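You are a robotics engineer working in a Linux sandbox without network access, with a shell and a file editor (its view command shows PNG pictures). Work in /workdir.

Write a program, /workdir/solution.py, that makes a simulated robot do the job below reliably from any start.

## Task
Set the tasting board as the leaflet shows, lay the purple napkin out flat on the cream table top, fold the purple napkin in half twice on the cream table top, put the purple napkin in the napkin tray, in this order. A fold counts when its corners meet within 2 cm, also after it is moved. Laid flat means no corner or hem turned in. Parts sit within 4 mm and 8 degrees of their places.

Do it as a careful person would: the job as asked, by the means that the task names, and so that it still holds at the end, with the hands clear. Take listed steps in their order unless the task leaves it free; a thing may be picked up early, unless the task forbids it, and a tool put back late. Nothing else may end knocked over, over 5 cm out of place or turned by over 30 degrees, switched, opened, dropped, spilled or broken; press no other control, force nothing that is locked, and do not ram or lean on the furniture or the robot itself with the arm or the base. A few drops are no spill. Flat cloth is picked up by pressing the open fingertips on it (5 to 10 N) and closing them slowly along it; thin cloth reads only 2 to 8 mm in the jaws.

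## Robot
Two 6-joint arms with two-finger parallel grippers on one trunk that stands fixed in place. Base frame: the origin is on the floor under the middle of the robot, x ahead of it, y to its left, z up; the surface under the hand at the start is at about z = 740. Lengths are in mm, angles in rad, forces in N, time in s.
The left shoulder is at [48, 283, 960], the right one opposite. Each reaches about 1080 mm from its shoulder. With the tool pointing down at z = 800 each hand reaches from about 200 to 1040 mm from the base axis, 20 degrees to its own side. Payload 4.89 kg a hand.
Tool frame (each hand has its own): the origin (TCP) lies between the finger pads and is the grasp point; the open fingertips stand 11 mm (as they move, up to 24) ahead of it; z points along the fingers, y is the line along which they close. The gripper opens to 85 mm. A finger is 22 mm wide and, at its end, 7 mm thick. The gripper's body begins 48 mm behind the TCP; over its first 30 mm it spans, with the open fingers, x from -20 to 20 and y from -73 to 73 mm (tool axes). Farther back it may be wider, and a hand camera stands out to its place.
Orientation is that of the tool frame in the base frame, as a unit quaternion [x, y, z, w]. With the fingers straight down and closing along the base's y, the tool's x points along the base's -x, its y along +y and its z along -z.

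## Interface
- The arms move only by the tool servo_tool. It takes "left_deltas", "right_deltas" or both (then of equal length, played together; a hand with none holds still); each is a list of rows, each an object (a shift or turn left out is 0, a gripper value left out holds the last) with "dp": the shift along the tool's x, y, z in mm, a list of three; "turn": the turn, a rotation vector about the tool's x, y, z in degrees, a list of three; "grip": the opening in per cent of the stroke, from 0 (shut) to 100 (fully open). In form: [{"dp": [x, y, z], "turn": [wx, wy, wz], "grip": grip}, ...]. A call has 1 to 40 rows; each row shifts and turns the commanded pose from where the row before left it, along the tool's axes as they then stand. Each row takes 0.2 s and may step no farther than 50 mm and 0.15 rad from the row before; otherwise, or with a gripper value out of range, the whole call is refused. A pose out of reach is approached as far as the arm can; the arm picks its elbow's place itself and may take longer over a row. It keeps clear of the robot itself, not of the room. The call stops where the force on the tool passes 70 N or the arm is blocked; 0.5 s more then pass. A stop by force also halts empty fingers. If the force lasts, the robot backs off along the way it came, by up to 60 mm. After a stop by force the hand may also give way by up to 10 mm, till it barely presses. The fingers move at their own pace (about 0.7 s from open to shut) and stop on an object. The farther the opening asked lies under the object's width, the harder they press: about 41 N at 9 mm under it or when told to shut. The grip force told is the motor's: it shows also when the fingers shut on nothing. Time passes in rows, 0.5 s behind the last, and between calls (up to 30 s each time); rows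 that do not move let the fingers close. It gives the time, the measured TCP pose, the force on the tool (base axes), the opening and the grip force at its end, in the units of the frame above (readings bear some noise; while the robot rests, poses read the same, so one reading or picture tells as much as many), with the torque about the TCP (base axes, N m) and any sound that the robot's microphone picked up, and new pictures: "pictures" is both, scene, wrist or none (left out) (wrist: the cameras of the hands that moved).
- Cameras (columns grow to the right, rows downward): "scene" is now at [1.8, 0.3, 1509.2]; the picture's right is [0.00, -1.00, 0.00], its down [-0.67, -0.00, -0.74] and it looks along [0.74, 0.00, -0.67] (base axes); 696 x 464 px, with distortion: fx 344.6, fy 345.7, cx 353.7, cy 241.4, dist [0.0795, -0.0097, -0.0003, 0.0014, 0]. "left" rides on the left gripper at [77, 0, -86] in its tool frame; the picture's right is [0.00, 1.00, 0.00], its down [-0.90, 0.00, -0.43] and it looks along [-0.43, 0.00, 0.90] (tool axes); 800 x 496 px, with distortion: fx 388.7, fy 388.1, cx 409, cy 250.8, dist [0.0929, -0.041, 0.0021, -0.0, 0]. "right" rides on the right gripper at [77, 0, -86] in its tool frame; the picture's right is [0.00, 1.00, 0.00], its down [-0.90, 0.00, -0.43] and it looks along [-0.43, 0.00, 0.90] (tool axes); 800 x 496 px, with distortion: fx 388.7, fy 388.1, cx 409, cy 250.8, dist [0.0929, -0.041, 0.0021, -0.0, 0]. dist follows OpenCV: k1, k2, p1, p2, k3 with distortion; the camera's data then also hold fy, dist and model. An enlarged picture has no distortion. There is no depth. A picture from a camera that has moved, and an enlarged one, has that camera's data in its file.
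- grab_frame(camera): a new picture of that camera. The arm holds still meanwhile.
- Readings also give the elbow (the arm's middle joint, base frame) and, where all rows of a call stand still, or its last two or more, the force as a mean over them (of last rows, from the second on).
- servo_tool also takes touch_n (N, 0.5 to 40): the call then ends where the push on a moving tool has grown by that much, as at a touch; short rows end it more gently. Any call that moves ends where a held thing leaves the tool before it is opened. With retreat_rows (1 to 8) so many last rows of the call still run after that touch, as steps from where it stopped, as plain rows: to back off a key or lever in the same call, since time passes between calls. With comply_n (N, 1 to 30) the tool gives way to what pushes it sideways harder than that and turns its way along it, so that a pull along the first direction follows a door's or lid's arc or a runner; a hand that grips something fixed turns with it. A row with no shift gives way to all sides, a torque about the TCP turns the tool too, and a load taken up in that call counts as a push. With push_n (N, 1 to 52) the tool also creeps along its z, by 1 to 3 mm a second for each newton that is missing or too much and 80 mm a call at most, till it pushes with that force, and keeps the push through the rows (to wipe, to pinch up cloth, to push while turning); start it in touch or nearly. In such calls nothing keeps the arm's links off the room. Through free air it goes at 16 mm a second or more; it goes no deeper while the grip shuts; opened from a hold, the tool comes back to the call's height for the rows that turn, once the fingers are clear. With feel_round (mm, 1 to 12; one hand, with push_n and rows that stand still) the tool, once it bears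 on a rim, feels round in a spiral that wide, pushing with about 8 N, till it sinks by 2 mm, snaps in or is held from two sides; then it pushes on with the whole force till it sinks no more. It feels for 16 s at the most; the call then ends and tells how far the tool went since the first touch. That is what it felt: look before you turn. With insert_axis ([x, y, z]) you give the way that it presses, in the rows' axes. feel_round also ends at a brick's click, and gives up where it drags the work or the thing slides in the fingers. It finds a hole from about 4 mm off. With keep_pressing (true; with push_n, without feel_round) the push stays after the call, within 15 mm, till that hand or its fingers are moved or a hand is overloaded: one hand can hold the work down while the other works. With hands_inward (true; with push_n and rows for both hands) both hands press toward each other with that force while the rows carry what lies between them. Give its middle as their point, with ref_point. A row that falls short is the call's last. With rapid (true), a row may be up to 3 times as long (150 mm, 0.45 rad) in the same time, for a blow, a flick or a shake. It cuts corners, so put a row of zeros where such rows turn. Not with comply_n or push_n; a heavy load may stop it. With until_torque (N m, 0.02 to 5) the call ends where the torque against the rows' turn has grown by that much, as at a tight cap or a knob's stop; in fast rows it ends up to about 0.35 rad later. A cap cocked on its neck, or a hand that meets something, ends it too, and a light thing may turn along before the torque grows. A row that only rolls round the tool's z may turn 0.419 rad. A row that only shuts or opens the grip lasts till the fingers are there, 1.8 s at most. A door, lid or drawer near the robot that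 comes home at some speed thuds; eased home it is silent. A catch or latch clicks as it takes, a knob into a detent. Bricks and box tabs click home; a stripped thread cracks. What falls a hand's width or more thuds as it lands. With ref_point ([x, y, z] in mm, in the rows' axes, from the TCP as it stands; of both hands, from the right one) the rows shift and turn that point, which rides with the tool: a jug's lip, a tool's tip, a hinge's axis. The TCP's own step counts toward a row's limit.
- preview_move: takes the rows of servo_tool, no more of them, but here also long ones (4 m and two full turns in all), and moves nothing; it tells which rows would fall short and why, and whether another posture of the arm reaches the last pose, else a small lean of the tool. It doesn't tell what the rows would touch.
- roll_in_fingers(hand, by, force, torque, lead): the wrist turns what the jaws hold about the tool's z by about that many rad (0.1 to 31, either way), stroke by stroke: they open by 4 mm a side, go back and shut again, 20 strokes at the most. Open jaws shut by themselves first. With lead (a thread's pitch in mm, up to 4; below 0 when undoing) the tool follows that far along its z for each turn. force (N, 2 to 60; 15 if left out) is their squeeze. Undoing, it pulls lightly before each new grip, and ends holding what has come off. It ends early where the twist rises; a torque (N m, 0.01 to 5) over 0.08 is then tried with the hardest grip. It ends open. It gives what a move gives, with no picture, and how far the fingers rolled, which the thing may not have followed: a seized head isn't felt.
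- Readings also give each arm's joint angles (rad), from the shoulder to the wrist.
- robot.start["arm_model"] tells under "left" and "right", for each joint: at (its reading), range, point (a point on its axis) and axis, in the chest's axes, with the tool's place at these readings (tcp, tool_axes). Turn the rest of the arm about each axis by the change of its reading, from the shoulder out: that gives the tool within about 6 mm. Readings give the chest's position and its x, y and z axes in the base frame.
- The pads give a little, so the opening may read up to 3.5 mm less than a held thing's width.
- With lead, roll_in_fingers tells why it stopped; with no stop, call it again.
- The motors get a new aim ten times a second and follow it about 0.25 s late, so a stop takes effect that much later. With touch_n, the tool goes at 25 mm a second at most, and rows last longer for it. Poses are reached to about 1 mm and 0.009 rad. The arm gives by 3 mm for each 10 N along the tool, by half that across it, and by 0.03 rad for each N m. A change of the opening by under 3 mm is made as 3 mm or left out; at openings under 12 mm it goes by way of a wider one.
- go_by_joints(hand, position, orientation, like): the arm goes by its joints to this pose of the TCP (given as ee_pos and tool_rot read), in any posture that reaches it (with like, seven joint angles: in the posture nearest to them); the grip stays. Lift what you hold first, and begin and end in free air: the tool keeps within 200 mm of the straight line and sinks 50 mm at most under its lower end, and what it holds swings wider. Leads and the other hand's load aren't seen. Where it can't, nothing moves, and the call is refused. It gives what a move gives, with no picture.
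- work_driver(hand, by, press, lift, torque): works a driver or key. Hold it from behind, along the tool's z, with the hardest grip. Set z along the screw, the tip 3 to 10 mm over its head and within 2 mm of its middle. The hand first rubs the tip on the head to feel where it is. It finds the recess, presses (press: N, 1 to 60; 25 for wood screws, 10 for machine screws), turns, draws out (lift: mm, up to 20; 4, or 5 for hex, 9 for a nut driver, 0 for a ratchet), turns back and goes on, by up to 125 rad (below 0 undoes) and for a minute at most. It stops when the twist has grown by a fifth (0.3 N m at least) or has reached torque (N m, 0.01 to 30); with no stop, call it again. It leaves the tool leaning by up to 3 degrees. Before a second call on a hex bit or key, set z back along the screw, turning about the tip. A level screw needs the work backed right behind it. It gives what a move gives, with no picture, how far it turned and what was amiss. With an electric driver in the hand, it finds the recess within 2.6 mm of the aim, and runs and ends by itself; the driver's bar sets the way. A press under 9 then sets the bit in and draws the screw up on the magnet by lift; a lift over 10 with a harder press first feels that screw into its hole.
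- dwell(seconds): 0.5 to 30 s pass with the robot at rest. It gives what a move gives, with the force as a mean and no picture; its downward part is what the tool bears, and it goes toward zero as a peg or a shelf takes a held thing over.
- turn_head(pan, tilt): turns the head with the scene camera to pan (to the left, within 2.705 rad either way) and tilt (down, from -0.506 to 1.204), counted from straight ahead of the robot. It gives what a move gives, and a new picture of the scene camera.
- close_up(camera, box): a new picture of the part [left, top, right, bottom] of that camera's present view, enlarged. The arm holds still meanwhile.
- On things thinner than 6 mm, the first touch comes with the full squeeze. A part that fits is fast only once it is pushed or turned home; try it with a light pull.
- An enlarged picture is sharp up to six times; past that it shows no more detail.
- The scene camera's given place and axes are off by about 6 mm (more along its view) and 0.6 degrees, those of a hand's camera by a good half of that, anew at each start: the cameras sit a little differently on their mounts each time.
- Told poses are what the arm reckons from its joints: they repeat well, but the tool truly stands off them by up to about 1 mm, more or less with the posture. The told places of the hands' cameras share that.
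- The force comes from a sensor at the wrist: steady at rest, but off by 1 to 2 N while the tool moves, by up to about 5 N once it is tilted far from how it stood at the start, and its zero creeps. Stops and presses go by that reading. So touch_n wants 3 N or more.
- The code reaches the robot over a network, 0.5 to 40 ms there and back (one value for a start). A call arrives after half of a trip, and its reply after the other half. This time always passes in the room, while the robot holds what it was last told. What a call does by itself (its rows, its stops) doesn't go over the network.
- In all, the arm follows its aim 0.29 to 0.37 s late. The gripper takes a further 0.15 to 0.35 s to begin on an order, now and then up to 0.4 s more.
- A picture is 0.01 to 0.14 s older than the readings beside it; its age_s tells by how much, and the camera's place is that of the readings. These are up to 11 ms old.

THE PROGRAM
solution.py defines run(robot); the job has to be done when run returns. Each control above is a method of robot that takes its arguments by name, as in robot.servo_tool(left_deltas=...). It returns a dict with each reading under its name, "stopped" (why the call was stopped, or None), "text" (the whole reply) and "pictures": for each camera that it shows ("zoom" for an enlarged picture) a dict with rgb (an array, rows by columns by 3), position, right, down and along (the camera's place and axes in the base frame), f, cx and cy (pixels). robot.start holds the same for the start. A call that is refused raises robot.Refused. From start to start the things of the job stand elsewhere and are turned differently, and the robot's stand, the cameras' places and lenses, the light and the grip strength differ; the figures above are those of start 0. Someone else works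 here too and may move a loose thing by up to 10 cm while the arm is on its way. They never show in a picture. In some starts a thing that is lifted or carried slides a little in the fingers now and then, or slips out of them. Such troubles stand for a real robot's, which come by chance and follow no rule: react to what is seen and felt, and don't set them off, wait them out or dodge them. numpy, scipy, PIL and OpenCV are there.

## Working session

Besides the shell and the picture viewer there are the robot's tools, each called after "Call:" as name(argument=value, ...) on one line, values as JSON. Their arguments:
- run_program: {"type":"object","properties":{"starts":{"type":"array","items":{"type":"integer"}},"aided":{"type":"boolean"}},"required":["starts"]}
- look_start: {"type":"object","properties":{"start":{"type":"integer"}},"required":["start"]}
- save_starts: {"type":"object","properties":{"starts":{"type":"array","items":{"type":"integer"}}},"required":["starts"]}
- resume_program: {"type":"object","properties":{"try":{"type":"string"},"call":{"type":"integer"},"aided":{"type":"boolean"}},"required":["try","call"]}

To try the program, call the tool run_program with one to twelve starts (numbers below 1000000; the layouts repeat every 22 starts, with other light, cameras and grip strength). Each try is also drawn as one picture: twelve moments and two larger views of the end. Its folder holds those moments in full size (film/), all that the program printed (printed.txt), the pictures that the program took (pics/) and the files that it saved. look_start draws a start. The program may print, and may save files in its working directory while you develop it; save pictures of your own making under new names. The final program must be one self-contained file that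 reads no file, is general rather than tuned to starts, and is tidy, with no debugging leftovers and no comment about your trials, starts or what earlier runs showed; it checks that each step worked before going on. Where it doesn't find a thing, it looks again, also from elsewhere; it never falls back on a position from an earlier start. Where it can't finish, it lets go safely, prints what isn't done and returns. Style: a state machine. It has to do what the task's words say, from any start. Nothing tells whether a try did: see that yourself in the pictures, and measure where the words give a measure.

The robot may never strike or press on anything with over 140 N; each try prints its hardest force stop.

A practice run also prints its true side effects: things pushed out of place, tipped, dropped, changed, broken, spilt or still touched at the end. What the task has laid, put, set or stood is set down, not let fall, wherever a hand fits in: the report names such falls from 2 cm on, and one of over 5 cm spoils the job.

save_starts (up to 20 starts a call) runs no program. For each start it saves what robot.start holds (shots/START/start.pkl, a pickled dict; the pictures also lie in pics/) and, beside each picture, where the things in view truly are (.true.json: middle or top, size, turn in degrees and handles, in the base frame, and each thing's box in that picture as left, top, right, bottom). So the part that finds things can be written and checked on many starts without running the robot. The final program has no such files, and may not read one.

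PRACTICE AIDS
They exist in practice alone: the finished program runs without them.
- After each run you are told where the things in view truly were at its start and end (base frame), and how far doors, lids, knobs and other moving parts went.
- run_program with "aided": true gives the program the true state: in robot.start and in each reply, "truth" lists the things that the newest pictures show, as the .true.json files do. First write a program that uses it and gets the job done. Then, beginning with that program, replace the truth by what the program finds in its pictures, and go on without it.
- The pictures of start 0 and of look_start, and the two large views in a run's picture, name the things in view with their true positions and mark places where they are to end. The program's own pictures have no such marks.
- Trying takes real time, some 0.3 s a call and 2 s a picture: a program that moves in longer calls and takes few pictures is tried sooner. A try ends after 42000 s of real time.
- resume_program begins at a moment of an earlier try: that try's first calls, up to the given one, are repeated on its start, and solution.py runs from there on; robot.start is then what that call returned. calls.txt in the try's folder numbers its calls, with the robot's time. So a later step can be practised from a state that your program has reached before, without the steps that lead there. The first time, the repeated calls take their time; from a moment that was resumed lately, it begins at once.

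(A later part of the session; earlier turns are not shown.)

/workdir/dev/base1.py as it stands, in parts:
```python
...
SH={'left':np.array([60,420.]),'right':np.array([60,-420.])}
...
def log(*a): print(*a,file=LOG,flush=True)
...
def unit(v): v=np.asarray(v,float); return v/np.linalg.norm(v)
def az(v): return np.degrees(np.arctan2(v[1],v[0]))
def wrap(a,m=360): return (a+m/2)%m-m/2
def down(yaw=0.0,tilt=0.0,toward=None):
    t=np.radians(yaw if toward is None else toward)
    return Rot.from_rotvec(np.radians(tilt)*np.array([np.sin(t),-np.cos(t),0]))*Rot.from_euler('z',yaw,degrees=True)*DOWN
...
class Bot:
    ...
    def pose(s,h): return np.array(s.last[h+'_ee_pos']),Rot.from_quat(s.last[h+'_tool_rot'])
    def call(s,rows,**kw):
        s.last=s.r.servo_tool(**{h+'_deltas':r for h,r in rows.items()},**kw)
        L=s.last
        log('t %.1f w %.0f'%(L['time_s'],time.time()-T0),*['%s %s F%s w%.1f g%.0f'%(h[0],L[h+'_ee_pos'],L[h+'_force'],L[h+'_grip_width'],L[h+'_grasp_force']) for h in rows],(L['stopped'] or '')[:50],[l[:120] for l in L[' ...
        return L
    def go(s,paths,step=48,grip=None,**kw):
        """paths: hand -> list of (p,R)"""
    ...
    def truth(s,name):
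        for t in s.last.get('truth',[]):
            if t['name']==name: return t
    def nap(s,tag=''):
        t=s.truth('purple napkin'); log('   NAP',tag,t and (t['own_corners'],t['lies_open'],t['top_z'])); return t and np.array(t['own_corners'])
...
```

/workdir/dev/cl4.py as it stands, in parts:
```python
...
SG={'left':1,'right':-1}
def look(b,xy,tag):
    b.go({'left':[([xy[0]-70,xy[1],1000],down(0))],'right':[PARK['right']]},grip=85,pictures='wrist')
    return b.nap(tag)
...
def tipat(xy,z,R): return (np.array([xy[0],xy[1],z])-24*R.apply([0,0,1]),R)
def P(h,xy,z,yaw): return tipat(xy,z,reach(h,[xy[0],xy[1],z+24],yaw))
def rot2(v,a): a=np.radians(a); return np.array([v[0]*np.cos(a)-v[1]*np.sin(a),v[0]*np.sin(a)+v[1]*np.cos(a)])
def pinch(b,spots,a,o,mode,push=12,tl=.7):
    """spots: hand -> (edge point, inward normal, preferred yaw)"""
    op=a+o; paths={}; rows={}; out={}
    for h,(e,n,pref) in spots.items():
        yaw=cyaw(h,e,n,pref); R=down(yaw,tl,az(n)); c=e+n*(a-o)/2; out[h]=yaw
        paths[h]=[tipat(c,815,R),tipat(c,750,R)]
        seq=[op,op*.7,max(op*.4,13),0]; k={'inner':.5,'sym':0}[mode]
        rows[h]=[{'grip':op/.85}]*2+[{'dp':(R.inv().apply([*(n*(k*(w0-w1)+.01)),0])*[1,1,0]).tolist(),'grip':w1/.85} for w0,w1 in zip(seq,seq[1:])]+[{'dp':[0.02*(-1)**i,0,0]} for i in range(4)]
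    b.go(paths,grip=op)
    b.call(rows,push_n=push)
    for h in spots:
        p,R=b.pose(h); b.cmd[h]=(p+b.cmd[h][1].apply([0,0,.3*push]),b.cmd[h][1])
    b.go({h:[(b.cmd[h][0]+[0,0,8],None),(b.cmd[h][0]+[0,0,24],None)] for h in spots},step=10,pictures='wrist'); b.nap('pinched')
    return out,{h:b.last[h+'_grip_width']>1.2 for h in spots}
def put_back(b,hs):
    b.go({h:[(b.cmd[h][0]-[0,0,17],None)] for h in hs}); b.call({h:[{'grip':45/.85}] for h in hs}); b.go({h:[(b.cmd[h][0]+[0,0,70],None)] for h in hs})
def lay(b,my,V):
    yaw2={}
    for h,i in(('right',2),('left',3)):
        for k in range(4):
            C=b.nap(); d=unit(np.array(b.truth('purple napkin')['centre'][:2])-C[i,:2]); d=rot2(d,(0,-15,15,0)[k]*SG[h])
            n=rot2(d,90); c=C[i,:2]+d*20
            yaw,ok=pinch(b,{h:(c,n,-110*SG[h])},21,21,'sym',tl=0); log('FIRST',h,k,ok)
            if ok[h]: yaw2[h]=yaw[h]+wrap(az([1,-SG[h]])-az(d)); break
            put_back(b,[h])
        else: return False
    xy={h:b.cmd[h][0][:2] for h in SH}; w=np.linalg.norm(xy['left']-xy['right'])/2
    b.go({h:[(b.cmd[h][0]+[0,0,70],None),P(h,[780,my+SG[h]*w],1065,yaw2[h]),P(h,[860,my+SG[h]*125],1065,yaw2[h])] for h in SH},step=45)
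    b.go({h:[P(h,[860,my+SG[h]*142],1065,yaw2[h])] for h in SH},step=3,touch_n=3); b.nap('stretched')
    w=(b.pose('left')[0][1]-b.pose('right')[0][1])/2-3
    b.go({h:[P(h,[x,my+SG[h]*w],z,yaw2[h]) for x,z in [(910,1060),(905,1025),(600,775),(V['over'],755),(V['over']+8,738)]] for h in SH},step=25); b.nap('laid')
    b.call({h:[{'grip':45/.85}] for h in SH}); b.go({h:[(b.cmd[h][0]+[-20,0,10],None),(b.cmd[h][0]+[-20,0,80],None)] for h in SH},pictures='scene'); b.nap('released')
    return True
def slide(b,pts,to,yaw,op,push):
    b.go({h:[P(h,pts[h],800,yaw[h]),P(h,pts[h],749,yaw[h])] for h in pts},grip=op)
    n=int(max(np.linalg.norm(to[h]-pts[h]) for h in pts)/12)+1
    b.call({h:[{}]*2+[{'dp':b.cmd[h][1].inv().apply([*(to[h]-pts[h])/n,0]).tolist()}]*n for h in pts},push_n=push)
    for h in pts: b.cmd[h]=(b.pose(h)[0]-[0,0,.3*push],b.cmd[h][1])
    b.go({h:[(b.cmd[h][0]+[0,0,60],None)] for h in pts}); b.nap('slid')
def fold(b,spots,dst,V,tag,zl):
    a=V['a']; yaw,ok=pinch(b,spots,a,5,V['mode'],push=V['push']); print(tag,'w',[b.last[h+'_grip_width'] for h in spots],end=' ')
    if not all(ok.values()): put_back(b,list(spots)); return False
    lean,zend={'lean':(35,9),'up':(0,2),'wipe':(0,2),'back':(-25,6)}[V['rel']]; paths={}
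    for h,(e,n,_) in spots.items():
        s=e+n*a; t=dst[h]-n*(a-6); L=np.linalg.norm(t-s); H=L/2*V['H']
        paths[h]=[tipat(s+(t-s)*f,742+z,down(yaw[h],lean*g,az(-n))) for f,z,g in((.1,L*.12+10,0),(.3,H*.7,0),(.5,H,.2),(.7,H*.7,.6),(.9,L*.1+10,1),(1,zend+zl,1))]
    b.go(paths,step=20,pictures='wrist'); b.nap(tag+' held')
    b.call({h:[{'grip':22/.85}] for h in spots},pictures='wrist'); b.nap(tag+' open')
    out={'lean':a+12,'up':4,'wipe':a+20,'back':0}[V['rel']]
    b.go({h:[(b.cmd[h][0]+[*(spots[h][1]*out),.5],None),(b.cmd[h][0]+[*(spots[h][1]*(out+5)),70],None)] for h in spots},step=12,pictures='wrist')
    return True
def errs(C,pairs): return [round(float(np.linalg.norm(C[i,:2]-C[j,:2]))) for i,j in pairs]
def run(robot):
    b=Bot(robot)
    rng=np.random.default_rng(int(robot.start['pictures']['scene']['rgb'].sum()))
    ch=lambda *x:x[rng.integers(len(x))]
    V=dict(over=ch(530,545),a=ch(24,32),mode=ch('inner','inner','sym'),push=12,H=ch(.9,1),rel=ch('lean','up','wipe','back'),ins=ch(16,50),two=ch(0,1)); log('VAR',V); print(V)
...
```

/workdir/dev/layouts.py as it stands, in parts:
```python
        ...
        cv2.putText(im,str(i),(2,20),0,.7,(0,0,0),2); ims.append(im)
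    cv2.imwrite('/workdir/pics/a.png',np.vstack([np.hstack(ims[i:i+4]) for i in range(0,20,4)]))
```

Call:
run_program(starts=[17,39,61,83,105,127,149,171], aided=true)

```text
start 17: the program ran to its end; ended at 62 s after 21 calls; force stops 0; side effects: tasting napkin on the floor; picture: runs/011_start17/film.png
truly, at the start (base frame, mm): tasting board middle [1011.0, -95.0, 751.0], turned 77.0 degrees; tasting cup middle [771.0, -143.0, 759.0], turned 41.0 degrees; name sign middle [864.0, -375.0, 778.0], turned -96.0 degrees; tasting cup middle [661.0, -147.0, 759.0], turned -89.0 degrees; name sign middle [858.0, -434.0, 778.0], turned -96.0 degrees; tasting cup middle [695.0, -418.0, 759.0], turned -67.0 degrees; name sign middle [876.0, -255.0, 778.0], turned -96.0 degrees; tasting cup middle [656.0, -278.0, 759.0], turned 145.0 degrees; name sign middle [870.0, -315.0, 778.0], turned -96.0 degrees; purple napkin middle [732.0, 56.0, 756.0], its own corners [[836.0, 76.0, 741.0], [828.0, -16.0, 741.0], [683.0, -28.0, 742.0], [718.0, 160.0, 741.0]], 35% lying open; cream table top top [860.0, 0.0, 740.0], turned -90.0 degrees; napkin tray top [768.0, 345.0, 745.0], turned -82.0 degrees; sign holder middle [867.0, -345.0, 748.0], turned -96.0 degrees; napkin tray middle [768.0, 345.0, 750.0], turned -82.0 degrees
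truly, at the end (base frame, mm): tasting board middle [1011.0, -95.0, 751.0], turned 77.0 degrees; tasting cup middle [771.0, -143.0, 759.0], turned 41.0 degrees; name sign middle [864.0, -375.0, 778.0], turned -96.0 degrees; tasting cup middle [661.0, -147.0, 759.0], turned -89.0 degrees; name sign middle [858.0, -434.0, 778.0], turned -96.0 degrees; tasting cup middle [695.0, -418.0, 759.0], turned -67.0 degrees; name sign middle [876.0, -255.0, 778.0], turned -96.0 degrees; tasting cup middle [656.0, -278.0, 759.0], turned 145.0 degrees; name sign middle [870.0, -315.0, 778.0], turned -96.0 degrees; purple napkin middle [580.0, 35.0, 11.0], its own corners [[574.0, 210.0, 1.0], [658.0, -40.0, 1.0], [516.0, -132.0, 7.0], [548.0, 114.0, 14.0]], 34% lying open; cream table top top [860.0, 0.0, 740.0], turned -90.0 degrees; napkin tray top [768.0, 345.0, 745.0], turned -82.0 degrees; sign holder middle [867.0, -345.0, 748.0], turned -96.0 degrees; napkin tray middle [768.0, 345.0, 750.0], turned -82.0 degrees
{'over': 530, 'a': 24, 'mode': 'sym', 'push': 12, 'H': 1, 'rel': 'lean', 'ins': 50, 'two': 0}
flat 0.34 [264, 169, 248, 99]

start 39: the program ran to its end; ended at 49 s after 21 calls; force stops 0; side effects: none; picture: runs/011_start39/film.png
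truly, at the start (base frame, mm): tasting board middle [1011.0, -95.0, 751.0], turned 77.0 degrees; tasting cup middle [771.0, -144.0, 759.0], turned 41.0 degrees; name sign middle [864.0, -375.0, 778.0], turned -96.0 degrees; tasting cup middle [661.0, -147.0, 759.0], turned -89.0 degrees; name sign middle [857.0, -435.0, 778.0], turned -96.0 degrees; tasting cup middle [694.0, -418.0, 759.0], turned -67.0 degrees; name sign middle [876.0, -256.0, 778.0], turned -96.0 degrees; tasting cup middle [656.0, -278.0, 759.0], turned 145.0 degrees; name sign middle [870.0, -315.0, 778.0], turned -96.0 degrees; purple napkin middle [732.0, 55.0, 756.0], its own corners [[836.0, 75.0, 741.0], [828.0, -16.0, 741.0], [683.0, -28.0, 742.0], [718.0, 160.0, 741.0]], 35% lying open; cream table top top [860.0, 0.0, 740.0], turned -90.0 degrees; napkin tray top [768.0, 344.0, 745.0], turned -82.0 degrees; sign holder middle [867.0, -345.0, 748.0], turned -96.0 degrees
truly, at the end (base frame, mm): tasting board middle [1011.0, -95.0, 751.0], turned 77.0 degrees; tasting cup middle [771.0, -144.0, 759.0], turned 41.0 degrees; name sign middle [864.0, -375.0, 778.0], turned -96.0 degrees; tasting cup middle [661.0, -147.0, 759.0], turned -89.0 degrees; name sign middle [857.0, -435.0, 778.0], turned -96.0 degrees; tasting cup middle [694.0, -418.0, 759.0], turned -67.0 degrees; name sign middle [876.0, -256.0, 778.0], turned -96.0 degrees; tasting cup middle [656.0, -278.0, 759.0], turned 145.0 degrees; name sign middle [870.0, -315.0, 778.0], turned -96.0 degrees; purple napkin middle [651.0, 56.0, 731.0], its own corners [[785.0, 209.0, 741.0], [788.0, -80.0, 741.0], [551.0, -88.0, 674.0], [568.0, 194.0, 671.0]], 76% lying open; cream table top top [860.0, 0.0, 740.0], turned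 -90.0 degrees; napkin tray top [768.0, 344.0, 745.0], turned -82.0 degrees; sign holder middle [867.0, -345.0, 748.0], turned -96.0 degrees; napkin tray middle [768.0, 344.0, 750.0], turned -82.0 degrees
{'over': 530, 'a': 24, 'mode': 'inner', 'push': 12, 'H': 1, 'rel': 'up', 'ins': 50, 'two': 1}
flat 0.76 [289, 237, 283, 218]

start 61: the program ran to its end; ended at 56 s after 21 calls; force stops 0; side effects: none; picture: runs/011_start61/film.png
truly, at the start (base frame, mm): tasting board middle [1011.0, -95.0, 751.0], turned 77.0 degrees; tasting cup middle [771.0, -144.0, 759.0], turned 41.0 degrees; name sign middle [864.0, -375.0, 778.0], turned -96.0 degrees; tasting cup middle [661.0, -147.0, 759.0], turned -89.0 degrees; name sign middle [857.0, -435.0, 778.0], turned -96.0 degrees; tasting cup middle [694.0, -418.0, 759.0], turned -67.0 degrees; name sign middle [876.0, -256.0, 778.0], turned -96.0 degrees; tasting cup middle [656.0, -278.0, 759.0], turned 145.0 degrees; name sign middle [870.0, -315.0, 778.0], turned -96.0 degrees; purple napkin middle [732.0, 55.0, 756.0], its own corners [[836.0, 75.0, 741.0], [828.0, -16.0, 741.0], [683.0, -28.0, 742.0], [718.0, 160.0, 741.0]], 35% lying open; cream table top top [860.0, 0.0, 740.0], turned -90.0 degrees; napkin tray top [768.0, 344.0, 745.0], turned -82.0 degrees; sign holder middle [867.0, -345.0, 748.0], turned -96.0 degrees
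truly, at the end (base frame, mm): tasting board middle [1011.0, -95.0, 751.0], turned 77.0 degrees; tasting cup middle [771.0, -144.0, 759.0], turned 41.0 degrees; name sign middle [864.0, -375.0, 778.0], turned -96.0 degrees; tasting cup middle [661.0, -147.0, 759.0], turned -89.0 degrees; name sign middle [857.0, -435.0, 778.0], turned -96.0 degrees; tasting cup middle [694.0, -418.0, 759.0], turned -67.0 degrees; name sign middle [876.0, -256.0, 778.0], turned -96.0 degrees; tasting cup middle [656.0, -278.0, 759.0], turned 145.0 degrees; name sign middle [870.0, -315.0, 778.0], turned -96.0 degrees; purple napkin middle [669.0, 66.0, 736.0], its own corners [[799.0, 226.0, 741.0], [816.0, -62.0, 741.0], [550.0, -86.0, 702.0], [562.0, 190.0, 691.0]], 84% lying open; cream table top top [860.0, 0.0, 740.0], turned -90.0 degrees; napkin tray top [768.0, 344.0, 745.0], turned -82.0 degrees; sign holder middle [867.0, -345.0, 748.0], turned -96.0 degrees; napkin tray middle [768.0, 344.0, 750.0], turned -82.0 degrees
{'over': 545, 'a': 24, 'mode': 'inner', 'push': 12, 'H': 1, 'rel': 'up', 'ins': 16, 'two': 1}
flat 0.84 [289, 267, 276, 240]

start 83: the program ran to its end; ended at 101 s after 45 calls; force stops 0; side effects: none; picture: runs/011_start83/film.png
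truly, at the start (base frame, mm): tasting board middle [1011.0, -95.0, 751.0], turned 77.0 degrees; tasting cup middle [771.0, -144.0, 759.0], turned 41.0 degrees; name sign middle [864.0, -375.0, 778.0], turned -96.0 degrees; tasting cup middle [661.0, -147.0, 759.0], turned -89.0 degrees; name sign middle [857.0, -435.0, 778.0], turned -96.0 degrees; tasting cup middle [694.0, -418.0, 759.0], turned -67.0 degrees; name sign middle [876.0, -256.0, 778.0], turned -96.0 degrees; tasting cup middle [656.0, -278.0, 759.0], turned 145.0 degrees; name sign middle [870.0, -315.0, 778.0], turned -96.0 degrees; purple napkin middle [732.0, 55.0, 756.0], its own corners [[836.0, 75.0, 741.0], [828.0, -16.0, 741.0], [683.0, -28.0, 742.0], [718.0, 160.0, 741.0]], 35% lying open; cream table top top [860.0, 0.0, 740.0], turned -90.0 degrees; napkin tray top [768.0, 344.0, 745.0], turned -82.0 degrees; sign holder middle [867.0, -345.0, 748.0], turned -96.0 degrees; napkin tray middle [768.0, 344.0, 750.0], turned -82.0 degrees
truly, at the end (base frame, mm): tasting board middle [1011.0, -95.0, 751.0], turned 77.0 degrees; tasting cup middle [771.0, -144.0, 759.0], turned 41.0 degrees; name sign middle [864.0, -375.0, 778.0], turned -96.0 degrees; tasting cup middle [664.0, -104.0, 759.0], turned -99.0 degrees; name sign middle [857.0, -435.0, 778.0], turned -96.0 degrees; tasting cup middle [694.0, -418.0, 759.0], turned -67.0 degrees; name sign middle [876.0, -256.0, 778.0], turned -96.0 degrees; tasting cup middle [656.0, -278.0, 759.0], turned 145.0 degrees; name sign middle [870.0, -315.0, 778.0], turned -96.0 degrees; purple napkin middle [621.0, -32.0, 746.0], its own corners [[585.0, -123.0, 741.0], [616.0, -104.0, 746.0], [589.0, -114.0, 741.0], [584.0, -99.0, 767.0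]], 24% lying open; cream table top top [860.0, 0.0, 740.0], turned -90.0 degrees; sign holder middle [867.0, -345.0, 748.0], turned -96.0 degrees; napkin tray middle [768.0, 344.0, 750.0], turned -82.0 degrees
{'over': 545, 'a': 24, 'mode': 'inner', 'push': 12, 'H': 0.9, 'rel': 'back', 'ins': 16, 'two': 0}
flat 0.98 [291, 289, 284, 287]
fold1 w [1.2, 1.9] fold1 w [1.9, 1.9] [34, 24] [33.  9. 33.] [24.  2.  4.]
20 38 fold2 w [2.8] [-23.  19.  30.] [ 5. 37. 41.]
w4 35.3 [[-54, -92, -177], [-23, -73, -172], [-50, -83, -177], [-55, -68, -151]]

start 105: the program ran to its end; ended at 45 s after 15 calls; force stops 0; side effects: none; picture: runs/011_start105/film.png
truly, at the start (base frame, mm): tasting board middle [1011.0, -95.0, 751.0], turned 77.0 degrees; tasting cup middle [771.0, -143.0, 759.0], turned 41.0 degrees; name sign middle [864.0, -375.0, 778.0], turned -96.0 degrees; tasting cup middle [661.0, -147.0, 759.0], turned -89.0 degrees; name sign middle [858.0, -434.0, 778.0], turned -96.0 degrees; tasting cup middle [695.0, -418.0, 759.0], turned -67.0 degrees; name sign middle [876.0, -255.0, 778.0], turned -96.0 degrees; tasting cup middle [656.0, -278.0, 759.0], turned 145.0 degrees; name sign middle [870.0, -315.0, 778.0], turned -96.0 degrees; purple napkin middle [732.0, 56.0, 756.0], its own corners [[836.0, 76.0, 741.0], [828.0, -16.0, 741.0], [683.0, -28.0, 742.0], [718.0, 160.0, 741.0]], 35% lying open; cream table top top [860.0, 0.0, 740.0], turned -90.0 degrees; napkin tray top [768.0, 345.0, 745.0], turned -82.0 degrees; napkin tray middle [768.0, 345.0, 750.0], turned -82.0 degrees
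truly, at the end (base frame, mm): tasting board middle [1011.0, -95.0, 751.0], turned 77.0 degrees; tasting cup middle [771.0, -143.0, 759.0], turned 41.0 degrees; name sign middle [864.0, -375.0, 778.0], turned -96.0 degrees; tasting cup middle [661.0, -147.0, 759.0], turned -89.0 degrees; name sign middle [858.0, -434.0, 778.0], turned -96.0 degrees; tasting cup middle [695.0, -418.0, 759.0], turned -67.0 degrees; name sign middle [876.0, -255.0, 778.0], turned -96.0 degrees; tasting cup middle [656.0, -278.0, 759.0], turned 145.0 degrees; name sign middle [870.0, -315.0, 778.0], turned -96.0 degrees; purple napkin middle [757.0, -17.0, 743.0], its own corners [[914.0, 107.0, 741.0], [817.0, -62.0, 741.0], [604.0, -146.0, 753.0], [636.0, 131.0, 741.0]], 82% lying open; cream table top top [860.0, 0.0, 740.0], turned -90.0 degrees; napkin tray top [768.0, 345.0, 745.0], turned -82.0 degrees; sign holder middle [867.0, -345.0, 748.0], turned -96.0 degrees; napkin tray middle [768.0, 345.0, 750.0], turned -82.0 degrees
{'over': 530, 'a': 24, 'mode': 'sym', 'push': 12, 'H': 0.9, 'rel': 'wipe', 'ins': 16, 'two': 1}
flat 0.82 [195, 229, 279, 279]

start 127: the program ran to its end; ended at 59 s after 21 calls; force stops 0; side effects: none; picture: runs/011_start127/film.png
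truly, at the start (base frame, mm): tasting board middle [1011.0, -95.0, 751.0], turned 77.0 degrees; tasting cup middle [771.0, -144.0, 759.0], turned 41.0 degrees; name sign middle [864.0, -375.0, 778.0], turned -96.0 degrees; tasting cup middle [661.0, -147.0, 759.0], turned -89.0 degrees; name sign middle [857.0, -435.0, 778.0], turned -96.0 degrees; tasting cup middle [694.0, -418.0, 759.0], turned -67.0 degrees; name sign middle [876.0, -256.0, 778.0], turned -96.0 degrees; tasting cup middle [656.0, -278.0, 759.0], turned 145.0 degrees; name sign middle [870.0, -315.0, 778.0], turned -96.0 degrees; purple napkin middle [732.0, 55.0, 756.0], its own corners [[836.0, 75.0, 741.0], [828.0, -16.0, 741.0], [683.0, -28.0, 742.0], [718.0, 160.0, 741.0]], 35% lying open; cream table top top [860.0, 0.0, 740.0], turned -90.0 degrees; napkin tray top [768.0, 344.0, 745.0], turned -82.0 degrees; napkin tray middle [768.0, 344.0, 750.0], turned -82.0 degrees
truly, at the end (base frame, mm): tasting board middle [1011.0, -95.0, 751.0], turned 77.0 degrees; tasting cup middle [771.0, -144.0, 759.0], turned 41.0 degrees; name sign middle [864.0, -375.0, 778.0], turned -96.0 degrees; tasting cup middle [661.0, -147.0, 759.0], turned -89.0 degrees; name sign middle [857.0, -435.0, 778.0], turned -96.0 degrees; tasting cup middle [694.0, -418.0, 759.0], turned -67.0 degrees; name sign middle [876.0, -256.0, 778.0], turned -96.0 degrees; tasting cup middle [656.0, -278.0, 759.0], turned 145.0 degrees; name sign middle [870.0, -315.0, 778.0], turned -96.0 degrees; purple napkin middle [771.0, -16.0, 744.0], its own corners [[908.0, 107.0, 741.0], [830.0, -68.0, 741.0], [706.0, -88.0, 741.0], [647.0, 138.0, 741.0]], 76% lying open; cream table top top [860.0, 0.0, 740.0], turned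 -90.0 degrees; napkin tray top [768.0, 344.0, 745.0], turned -82.0 degrees; sign holder middle [867.0, -345.0, 748.0], turned -96.0 degrees; napkin tray middle [768.0, 344.0, 750.0], turned -82.0 degrees
{'over': 545, 'a': 24, 'mode': 'inner', 'push': 12, 'H': 1, 'rel': 'lean', 'ins': 50, 'two': 0}
flat 0.76 [192, 126, 234, 263]

start 149: the program ran to its end; ended at 72 s after 27 calls; force stops 0; side effects: none; picture: runs/011_start149/film.png
truly, at the start (base frame, mm): tasting board middle [1011.0, -95.0, 751.0], turned 77.0 degrees; tasting cup middle [771.0, -143.0, 759.0], turned 41.0 degrees; name sign middle [864.0, -375.0, 778.0], turned -96.0 degrees; tasting cup middle [661.0, -147.0, 759.0], turned -89.0 degrees; name sign middle [858.0, -434.0, 778.0], turned -96.0 degrees; tasting cup middle [695.0, -418.0, 759.0], turned -67.0 degrees; name sign middle [876.0, -255.0, 778.0], turned -96.0 degrees; tasting cup middle [656.0, -278.0, 759.0], turned 145.0 degrees; name sign middle [870.0, -315.0, 778.0], turned -96.0 degrees; purple napkin middle [732.0, 56.0, 756.0], its own corners [[836.0, 76.0, 741.0], [828.0, -16.0, 741.0], [683.0, -28.0, 742.0], [718.0, 160.0, 741.0]], 35% lying open; cream table top top [860.0, 0.0, 740.0], turned -90.0 degrees; napkin tray top [768.0, 345.0, 745.0], turned -82.0 degrees; sign holder middle [867.0, -345.0, 748.0], turned -96.0 degrees; napkin tray middle [768.0, 345.0, 750.0], turned -82.0 degrees
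truly, at the end (base frame, mm): tasting board middle [1011.0, -95.0, 751.0], turned 77.0 degrees; tasting cup middle [771.0, -143.0, 759.0], turned 41.0 degrees; name sign middle [864.0, -375.0, 778.0], turned -96.0 degrees; tasting cup middle [661.0, -147.0, 759.0], turned -89.0 degrees; name sign middle [858.0, -434.0, 778.0], turned -96.0 degrees; tasting cup middle [695.0, -418.0, 759.0], turned -67.0 degrees; name sign middle [876.0, -255.0, 778.0], turned -96.0 degrees; tasting cup middle [656.0, -278.0, 759.0], turned 145.0 degrees; name sign middle [870.0, -315.0, 778.0], turned -96.0 degrees; purple napkin middle [728.0, 43.0, 742.0], its own corners [[879.0, 185.0, 741.0], [860.0, -104.0, 741.0], [658.0, -78.0, 741.0], [589.0, 188.0, 741.0]], 92% lying open; cream table top top [860.0, 0.0, 740.0], turned -90.0 degrees; napkin tray top [768.0, 345.0, 745.0], turned -82.0 degrees; sign holder middle [867.0, -345.0, 748.0], turned -96.0 degrees; napkin tray middle [768.0, 345.0, 750.0], turned -82.0 degrees
{'over': 530, 'a': 24, 'mode': 'inner', 'push': 12, 'H': 0.9, 'rel': 'up', 'ins': 50, 'two': 1}
flat 0.92 [290, 204, 275, 290]

start 171: the program ran to its end; ended at 120 s after 39 calls; force stops 0; side effects: none; picture: runs/011_start171/film.png
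truly, at the start (base frame, mm): tasting board middle [1011.0, -95.0, 751.0], turned 77.0 degrees; tasting cup middle [771.0, -143.0, 759.0], turned 41.0 degrees; name sign middle [864.0, -375.0, 778.0], turned -96.0 degrees; tasting cup middle [661.0, -147.0, 759.0], turned -89.0 degrees; name sign middle [858.0, -434.0, 778.0], turned -96.0 degrees; tasting cup middle [695.0, -418.0, 759.0], turned -67.0 degrees; name sign middle [876.0, -255.0, 778.0], turned -96.0 degrees; tasting cup middle [656.0, -278.0, 759.0], turned 145.0 degrees; name sign middle [870.0, -315.0, 778.0], turned -96.0 degrees; purple napkin middle [732.0, 56.0, 756.0], its own corners [[836.0, 76.0, 741.0], [828.0, -16.0, 741.0], [683.0, -28.0, 742.0], [718.0, 160.0, 741.0]], 35% lying open; cream table top top [860.0, 0.0, 740.0], turned -90.0 degrees; napkin tray top [768.0, 345.0, 745.0], turned -82.0 degrees; napkin tray middle [768.0, 345.0, 750.0], turned -82.0 degrees; sign holder middle [867.0, -345.0, 748.0], turned -96.0 degrees
truly, at the end (base frame, mm): tasting board middle [1011.0, -95.0, 751.0], turned 77.0 degrees; tasting cup middle [771.0, -143.0, 759.0], turned 41.0 degrees; name sign middle [864.0, -375.0, 778.0], turned -96.0 degrees; tasting cup middle [668.0, -172.0, 759.0], turned -89.0 degrees; name sign middle [858.0, -434.0, 778.0], turned -96.0 degrees; tasting cup middle [695.0, -418.0, 759.0], turned -67.0 degrees; name sign middle [876.0, -255.0, 778.0], turned -96.0 degrees; tasting cup middle [656.0, -278.0, 759.0], turned 145.0 degrees; name sign middle [870.0, -315.0, 778.0], turned -96.0 degrees; purple napkin middle [638.0, -34.0, 746.0], its own corners [[604.0, -120.0, 747.0], [635.0, -111.0, 744.0], [588.0, -125.0, 741.0], [671.0, 45.0, 741.0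]], 28% lying open; cream table top top [860.0, 0.0, 740.0], turned -90.0 degrees; sign holder middle [867.0, -345.0, 748.0], turned -96.0 degrees; napkin tray middle [768.0, 345.0, 750.0], turned -82.0 degrees
{'over': 530, 'a': 32, 'mode': 'sym', 'push': 12, 'H': 1, 'rel': 'lean', 'ins': 16, 'two': 0}
flat 0.98 [292, 289, 288, 276]
fold1 w [2.0, 2.0] [14, 44] [-7. 12. 36.] [43. 11.  1.]
12 38 fold2 w [2.0] [-30.  -8.   3.] [ 80. 172.   0.]
w4 0.0 [[-71, -97, -179], [-40, -88, -182], [-87, -102, -185], [-4, 68, -185]]
```

```bash
cd /workdir; for s in 17 39 61 83 105 127 149 171; do echo == $s; grep -h "FIRST\|NAP st\|NAP laid\|NAP rel\|NAP slid" runs/011_start$s/log.txt | sed 's/\.0//g; s/, /,/g; s/   NAP //' | cut -c1-110 | tr '\n' ';' | sed 's/FIRST //g; s/{[^}]*: \(True\|False\)}/\1/g'; echo; done; echo; for s in 83 171; do echo == $s; sed -n '/NAP flat/,$p' runs/011_start$s/log.txt | grep "NAP [a-z]" | sed 's/\.0//g; s/, /,/g; s/   NAP //'; done
```

```text
== 17
right 0 False;right 1 True;left 0 True;stretched ([[913,118,825],[826,-14,945],[850,-84,1073],[851,183,1060]],0.2,1087);laid ([[795,134,741],[647,-69,741],[526,-83,751],[528,185,737]],0.72,772);released ([[573,210,4],[596,-50,22],[516,-132,9],[548,114,14]],0.3,32);slid ([[574,210,1],[658,-40,1],[516,-132,7],[548,114,14]],0.34,35);
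== 39
right 0 False;right 1 True;left 0 True;stretched ([[923,198,835],[847,-65,840],[851,-84,1077],[846,192,1057]],0.18,1078);laid ([[787,210,741],[791,-79,741],[533,-81,754],[522,191,738]],0.87,754);released ([[785,209,741],[788,-80,741],[550,-88,674],[568,194,671]],0.76,746);slid ([[785,209,741],[788,-80,741],[551,-88,674],[568,194,671]],0.76,746);
== 61
right 0 False;right 1 True;left 0 True;stretched ([[936,197,841],[862,-61,811],[849,-99,1076],[851,186,1048]],0.14,1076);laid ([[799,226,741],[817,-62,741],[545,-93,751],[547,189,721]],0.89,755);released ([[799,226,741],[816,-62,741],[551,-86,702],[563,190,691]],0.84,746);slid ([[799,226,741],[816,-62,741],[550,-86,702],[562,190,691]],0.84,746);
== 83
right 0 False;right 1 True;left 0 True;stretched ([[911,193,833],[851,-74,841],[850,-89,1072],[848,193,1056]],0.16,1080);laid ([[795,211,741],[802,-78,741],[543,-87,747],[541,194,733]],0.85,758);released ([[802,210,741],[798,-76,741],[555,-79,686],[541,194,716]],0.82,754);slid ([[838,198,741],[870,-91,741],[583,-127,744],[554,156,736]],0.98,751);
== 105
right 0 True;left 0 True;stretched ([[920,129,845],[827,-25,943],[831,-52,985],[848,205,1062]],0.25,1088);laid ([[789,141,741],[659,-21,741],[563,-44,653],[526,202,735]],0.71,766);released ([[772,146,741],[649,-20,741],[566,-69,596],[572,207,667]],0.53,757);slid ([[914,107,741],[817,-62,741],[604,-146,753],[636,131,741]],0.82,774);
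== 127
right 0 True;left 0 False;left 1 True;stretched ([[887,128,837],[836,-29,938],[840,-48,982],[853,210,1060]],0.21,1087);laid ([[805,141,741],[670,-31,741],[610,-25,741],[545,207,734]],0.7,766);released ([[805,141,741],[670,-31,741],[601,-25,741],[569,209,704]],0.67,757);slid ([[908,107,741],[830,-68,741],[706,-88,741],[647,138,741]],0.76,765);
== 149
right 0 True;left 0 False;left 1 False;left 2 True;stretched ([[870,153,837],[865,-115,910],[857,-55,970],[852,201,1061]],0.22,1079);laid ([[792,152,741],[700,-124,741],[637,-38,741],[530,199,735]],0.72,756);released ([[787,152,741],[701,-123,741],[634,-38,741],[576,202,679]],0.69,750);slid ([[879,185,741],[860,-104,741],[658,-78,741],[589,188,741]],0.92,763);
== 171
right 0 False;right 1 True;left 0 True;stretched ([[881,170,782],[856,-95,818],[848,-90,1071],[848,189,1061]],0.12,1074);laid ([[799,208,741],[793,-82,741],[526,-88,753],[523,190,737]],0.91,753);released ([[797,208,741],[792,-81,741],[553,-87,682],[562,199,686]],0.8,745);slid ([[828,199,741],[864,-91,741],[578,-133,745],[556,154,723]],0.98,747);

== 83
flat ([[838,198,741],[870,-91,741],[583,-127,744],[554,156,736]],0.98,751)
pinched ([[812,193,759],[845,-94,758],[591,-128,743],[559,157,740]],0.91,771)
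pinched ([[799,189,756],[849,-94,757],[593,-131,744],[559,155,740]],0.89,771)
fold1 held ([[576,158,747],[609,-125,750],[580,-131,741],[549,150,730]],0.46,763)
fold1 open ([[589,161,752],[617,-124,745],[581,-131,741],[553,151,725]],0.46,765)
fold1 ([[587,160,757],[605,-129,745],[581,-131,741],[554,151,724]],0.46,768)
pinched ([[554,150,776],[606,-128,745],[581,-130,741],[560,152,745]],0.42,779)
fold2 held ([[579,-106,775],[607,-129,748],[579,-131,741],[581,-65,749]],0.23,775)
fold2 open ([[575,-107,774],[607,-129,748],[579,-131,741],[578,-64,752]],0.23,778)
fold2 ([[584,-110,776],[607,-129,746],[579,-131,741],[584,-94,782]],0.23,782)
pinched ([[585,-123,741],[616,-104,746],[589,-114,741],[586,-100,767]],0.24,776)
lifted ([[585,-123,741],[616,-104,746],[589,-114,741],[584,-99,767]],0.24,774)
== 171
flat ([[828,199,741],[864,-91,741],[578,-133,745],[556,154,723]],0.98,747)
pinched ([[815,196,757],[850,-91,760],[593,-132,745],[563,158,740]],0.93,774)
fold1 held ([[582,156,754],[602,-129,755],[578,-133,745],[566,157,740]],0.5,765)
fold1 open ([[598,160,743],[621,-130,747],[577,-133,743],[564,156,739]],0.5,756)
fold1 ([[556,161,730],[627,-123,746],[584,-134,745],[563,149,694]],0.47,756)
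pinched ([[568,182,746],[634,-105,744],[591,-121,745],[563,158,695]],0.45,773)
fold2 held ([[605,-117,747],[633,-110,744],[588,-123,742],[668,47,741]],0.27,779)
fold2 open ([[604,-117,747],[633,-110,744],[588,-123,741],[668,49,741]],0.27,778)
fold2 ([[604,-117,747],[634,-109,744],[588,-123,741],[668,49,741]],0.27,778)
pinched ([[604,-120,747],[635,-111,744],[588,-125,741],[671,45,741]],0.28,777)
lifted ([[604,-120,747],[635,-111,744],[588,-125,741],[671,45,741]],0.28,777)
```

```bash
cd /workdir; ls runs/011_start171/pics | grep png | tr '\n' ' '; echo; ls runs/011_start83/pics | grep png | tr '\n' ' '
```

```text
000_left.png 000_right.png 000_scene.png 004_right.png 012_right.png 016_left.png 023_scene.png 028_left.png 028_right.png 033_left.png 033_right.png 034_left.png 034_right.png 036_left.png 036_right.png 037_left.png 037_right.png 038_left.png 038_right.png 043_left.png 044_left.png 046_left.png 047_left.png 048_left.png 048_right.png 052_left.png 053_left.png 053_scene.png 
000_left.png 000_right.png 000_scene.png 004_right.png 012_right.png 016_left.png 023_scene.png 028_left.png 028_right.png 032_left.png 032_right.png 039_left.png 039_right.png 041_left.png 041_right.png 042_left.png 042_right.png 044_left.png 044_right.png 045_left.png 045_right.png 049_left.png 051_left.png 052_left.png 054_left.png 055_left.png 055_right.png 059_left.png 060_left.png 060_scene.png 
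```

```bash
cd /workdir; python3 - <<'E'
import cv2,numpy as np,glob
ims=[]
for s,fs in((171,'028_left 033_right 034_right 036_right 038_left 043_left 046_left 048_left'),(83,'028_left 041_right 042_right 044_right 045_left 049_left 052_left 055_left')):
  for f in fs.split():
    im=cv2.imread(f'runs/011_start{s}/pics/{f}.png'); h,w=im.shape[:2]
    big=f[:3] in('028','038','048','045','055')
    im=cv2.resize(im[h-420:,w//2-280:w//2+280] if big else im[h//2-100:h//2+200,w//2-200:w//2+200],(400,300)); cv2.putText(im,f'{s} {f}',(3,14),0,.5,(0,0,255),1); ims.append(im)
cv2.imwrite('pics/a.png',np.vstack([np.hstack(ims[i:i+4]) for i in range(0,16,4)]))
E
```

```text
(no output)
```

View /workdir/pics/a.png

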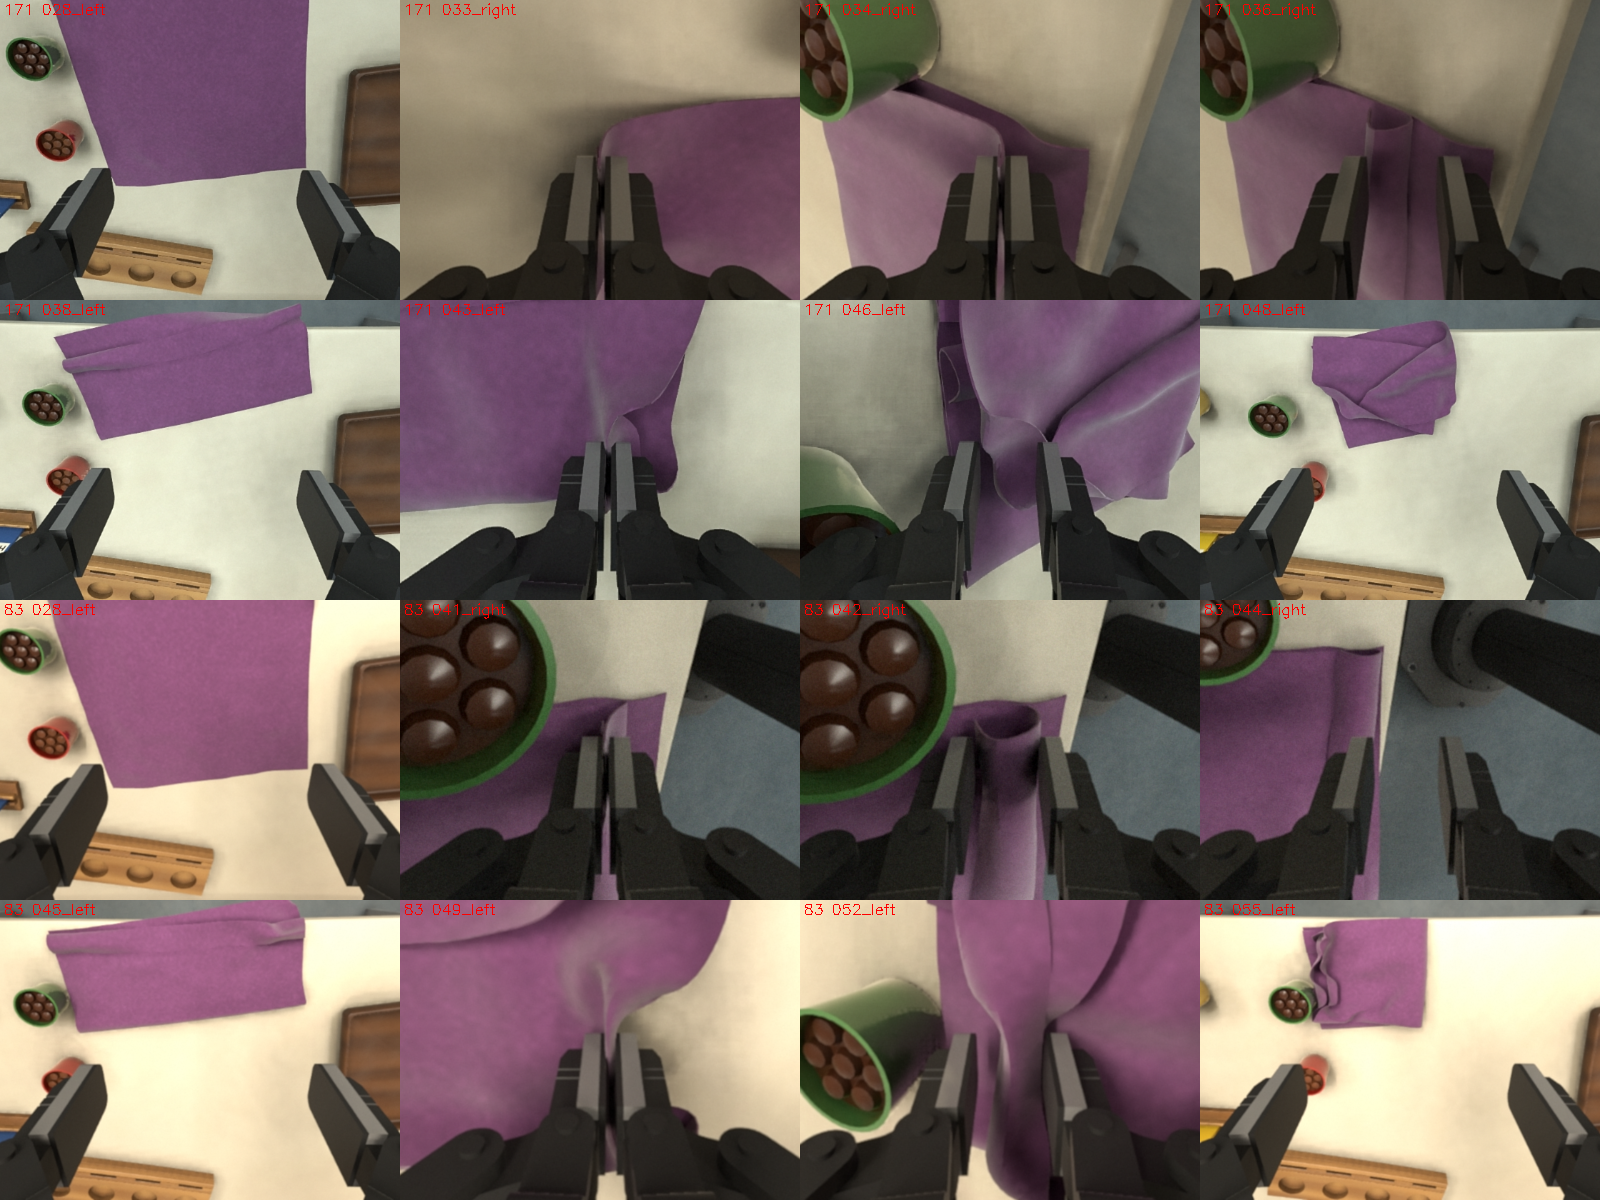

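```bash
cd /workdir; python3 - <<'E'
s=open('dev/cl4.py').read()
head=s[:s.index('def lay(')]
head=head.replace("b.go({h:[(b.cmd[h][0]+[0,0,8],None),(b.cmd[h][0]+[0,0,24],None)] for h in spots},step=10,pictures='wrist')","b.go({h:[(b.cmd[h][0]+[0,0,8],None),(b.cmd[h][0]+[0,0,30],None)] for h in spots},step=10,pictures='wrist')").replace("-[0,0,17]","-[0,0,23]")
open('dev/cl5.py','w').write(head+'''
def lay(b,my,V):
    yaw2={}
    for h,i in(('right',2),('left',3)):
        for k in range(5):
            C=b.nap(); d=unit(np.array(b.truth('purple napkin')['centre'][:2])-C[i,:2]); d=rot2(d,(-15,0,-30,15,0)[k]*SG[h]*(h=='right'))
            n=rot2(d,90); c=C[i,:2]+d*15
            yaw,ok=pinch(b,{h:(c,n,-110*SG[h])},17,17,'sym',tl=0); e=np.linalg.norm(b.nap()[i]-b.pose(h)[0]+[0,0,24]); log('FIRST',h,k,ok[h],round(e))
            if ok[h] and e<24: yaw2[h]=yaw[h]+wrap(-SG[h]*V['diag']-az(d)); break
            put_back(b,[h])
        else: return False
    xy={h:b.cmd[h][0][:2] for h in SH}; w=np.linalg.norm(xy['left']-xy['right'])/2
    b.go({h:[(b.cmd[h][0]+[0,0,70],None),P(h,[780,my+SG[h]*w],1065,yaw2[h]),P(h,[860,my+SG[h]*125],1065,yaw2[h])] for h in SH},step=45)
    b.go({h:[P(h,[860,my+SG[h]*142],1065,yaw2[h])] for h in SH},step=3,touch_n=3,pictures='scene'); b.nap('stretched')
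    w=(b.pose('left')[0][1]-b.pose('right')[0][1])/2-3
    end={'vert':[(660,790),(620,780),(622,744)],'back':[(650,795),(605,780),(640,744),(620,743)]}[V['end']]
    b.go({h:[P(h,[x,my+SG[h]*w],z,yaw2[h]) for x,z in [(930,1060),(925,1025)]+end] for h in SH},step=25,pictures='scene'); b.nap('laid')
    b.call({h:[{'grip':45/.85}] for h in SH}); b.go({h:[(b.cmd[h][0]+[0,0,80],None)] for h in SH}); b.nap('released')
    return True
def drape(b,spots,ends,d,V,tag,op,push,z0=740,wipe=None):
    """spots: hand -> (xy, closing direction, preferred yaw); the ridge is dragged along d to ends"""
    yaw,ok=pinch(b,spots,op/2,op/2,'sym',push=push,tl=0); print(tag,'w',[b.last[h+'_grip_width'] for h in spots],end=' ')
    if not all(ok.values()): put_back(b,list(spots)); return False
    L=145-op/2; wipe=V['wipe'] if wipe is None else wipe; up={}; paths={}
    for h,(c,n,_) in spots.items():
        y2=yaw[h]+wrap(az(d)-az(n),180); s=ends[h]-d*(L+wipe); R=down(y2)
        up[h]=[tipat(c,z0+L+V['clear']+(z0>740)*20,down(yaw[h])),P(h,s,z0+L+V['clear']+(z0>740)*20,y2)]
        paths[h]=[P(h,s,z0+L+3,y2),P(h,s+d*(wipe*.8+5),z0+L-10,y2),P(h,ends[h]-d*45,z0+50,y2),tipat(ends[h],z0+12,down(y2,V['lean'],az(-d)))]
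    b.go(up,step=25); b.r.dwell(seconds=1); b.call({h:[{}] for h in spots},pictures='both'); b.nap(tag+' hung')
    b.go(paths,step=V['step'],pictures='wrist'); b.nap(tag+' held')
    b.call({h:[{'grip':26/.85}] for h in spots})
    b.go({h:[(b.cmd[h][0]+[*(d*14),14],None),(b.cmd[h][0]+[*(d*20),70],None)] for h in spots},step=12)
    return True
def errs(C,pairs): return [round(float(np.linalg.norm(C[i,:2]-C[j,:2]))) for i,j in pairs]
def run(robot):
    b=Bot(robot)
    rng=np.random.default_rng(int(robot.start['pictures']['scene']['rgb'].sum()))
    ch=lambda *x:x[rng.integers(len(x))]
    V=dict(diag=ch(5,45),end=ch('vert','back'),wipe=ch(15,70),clear=30,step=ch(15,45),lean=ch(0,30),op=ch(40,60),push=ch(12,25)); log('VAR',V); print(V)
    my=70
    if not lay(b,my,V): return
    C=look(b,[760,my],'flat'); op=b.truth('purple napkin')['lies_open']; e=errs(C,((0,1),(1,2),(2,3),(3,0))); print('flat',op,e)
    if min(e)<250: return
    for k in range(2):
        C=b.nap()[:,:2]; u=unit(C[0]-C[1]); n=np.array([-u[1],u[0]])
        if drape(b,{'left':(C[0]+n*145-u*28,n,-90),'right':(C[1]+n*145+u*28,n,90)},{h:np.array([660,my+SG[h]*117.]) for h in SH},np.array([-1.,0]),V,'fold1',40,12): break
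    C=look(b,[720,my],'fold1'); e=errs(C,((0,3),(1,2))); print((C[0]-C[3]),(C[1]-C[2]))
    if max(e)>50: return
    for k in range(2):
        C=b.nap()[:,:2]; n=unit(C[1]+C[2]-C[0]-C[3]); u=np.array([n[1],-n[0]]); c=C.mean(0)+u*65
        if drape(b,{'left':(c,n,0)},{'left':np.array([c[0],my-40])},np.array([0,-1.]),V,'fold2',V['op'],V['push']): break
    C=look(b,[720,my],'fold2'); print((C-C.mean(0))[:,:2].round().astype(int).tolist())
    if np.ptp(C[:,:2],axis=0).max()>60: return
    tr=b.truth('napkin tray'); t=np.radians(tr['yaw']); d=np.array([np.cos(t),np.sin(t)]); tc=np.array(tr.get('top',tr.get('centre'))[:2])
    c=np.array([c[0],my-40+5.])
    drape(b,{'left':(c,np.array([0,1.]),0)},{'left':tc+d*55},d,V,'stow',44,12,745,15)
    C=look(b,tc,'stow'); print((C-C.mean(0))[:,:2].round().astype(int).tolist())
    log('end',time.strftime('%H:%M:%S'))
''')
E
cat dev/base1.py dev/cl5.py > solution.py; python3 -c "import ast;ast.parse(open('solution.py').read())"
```

```text
(no output)
```

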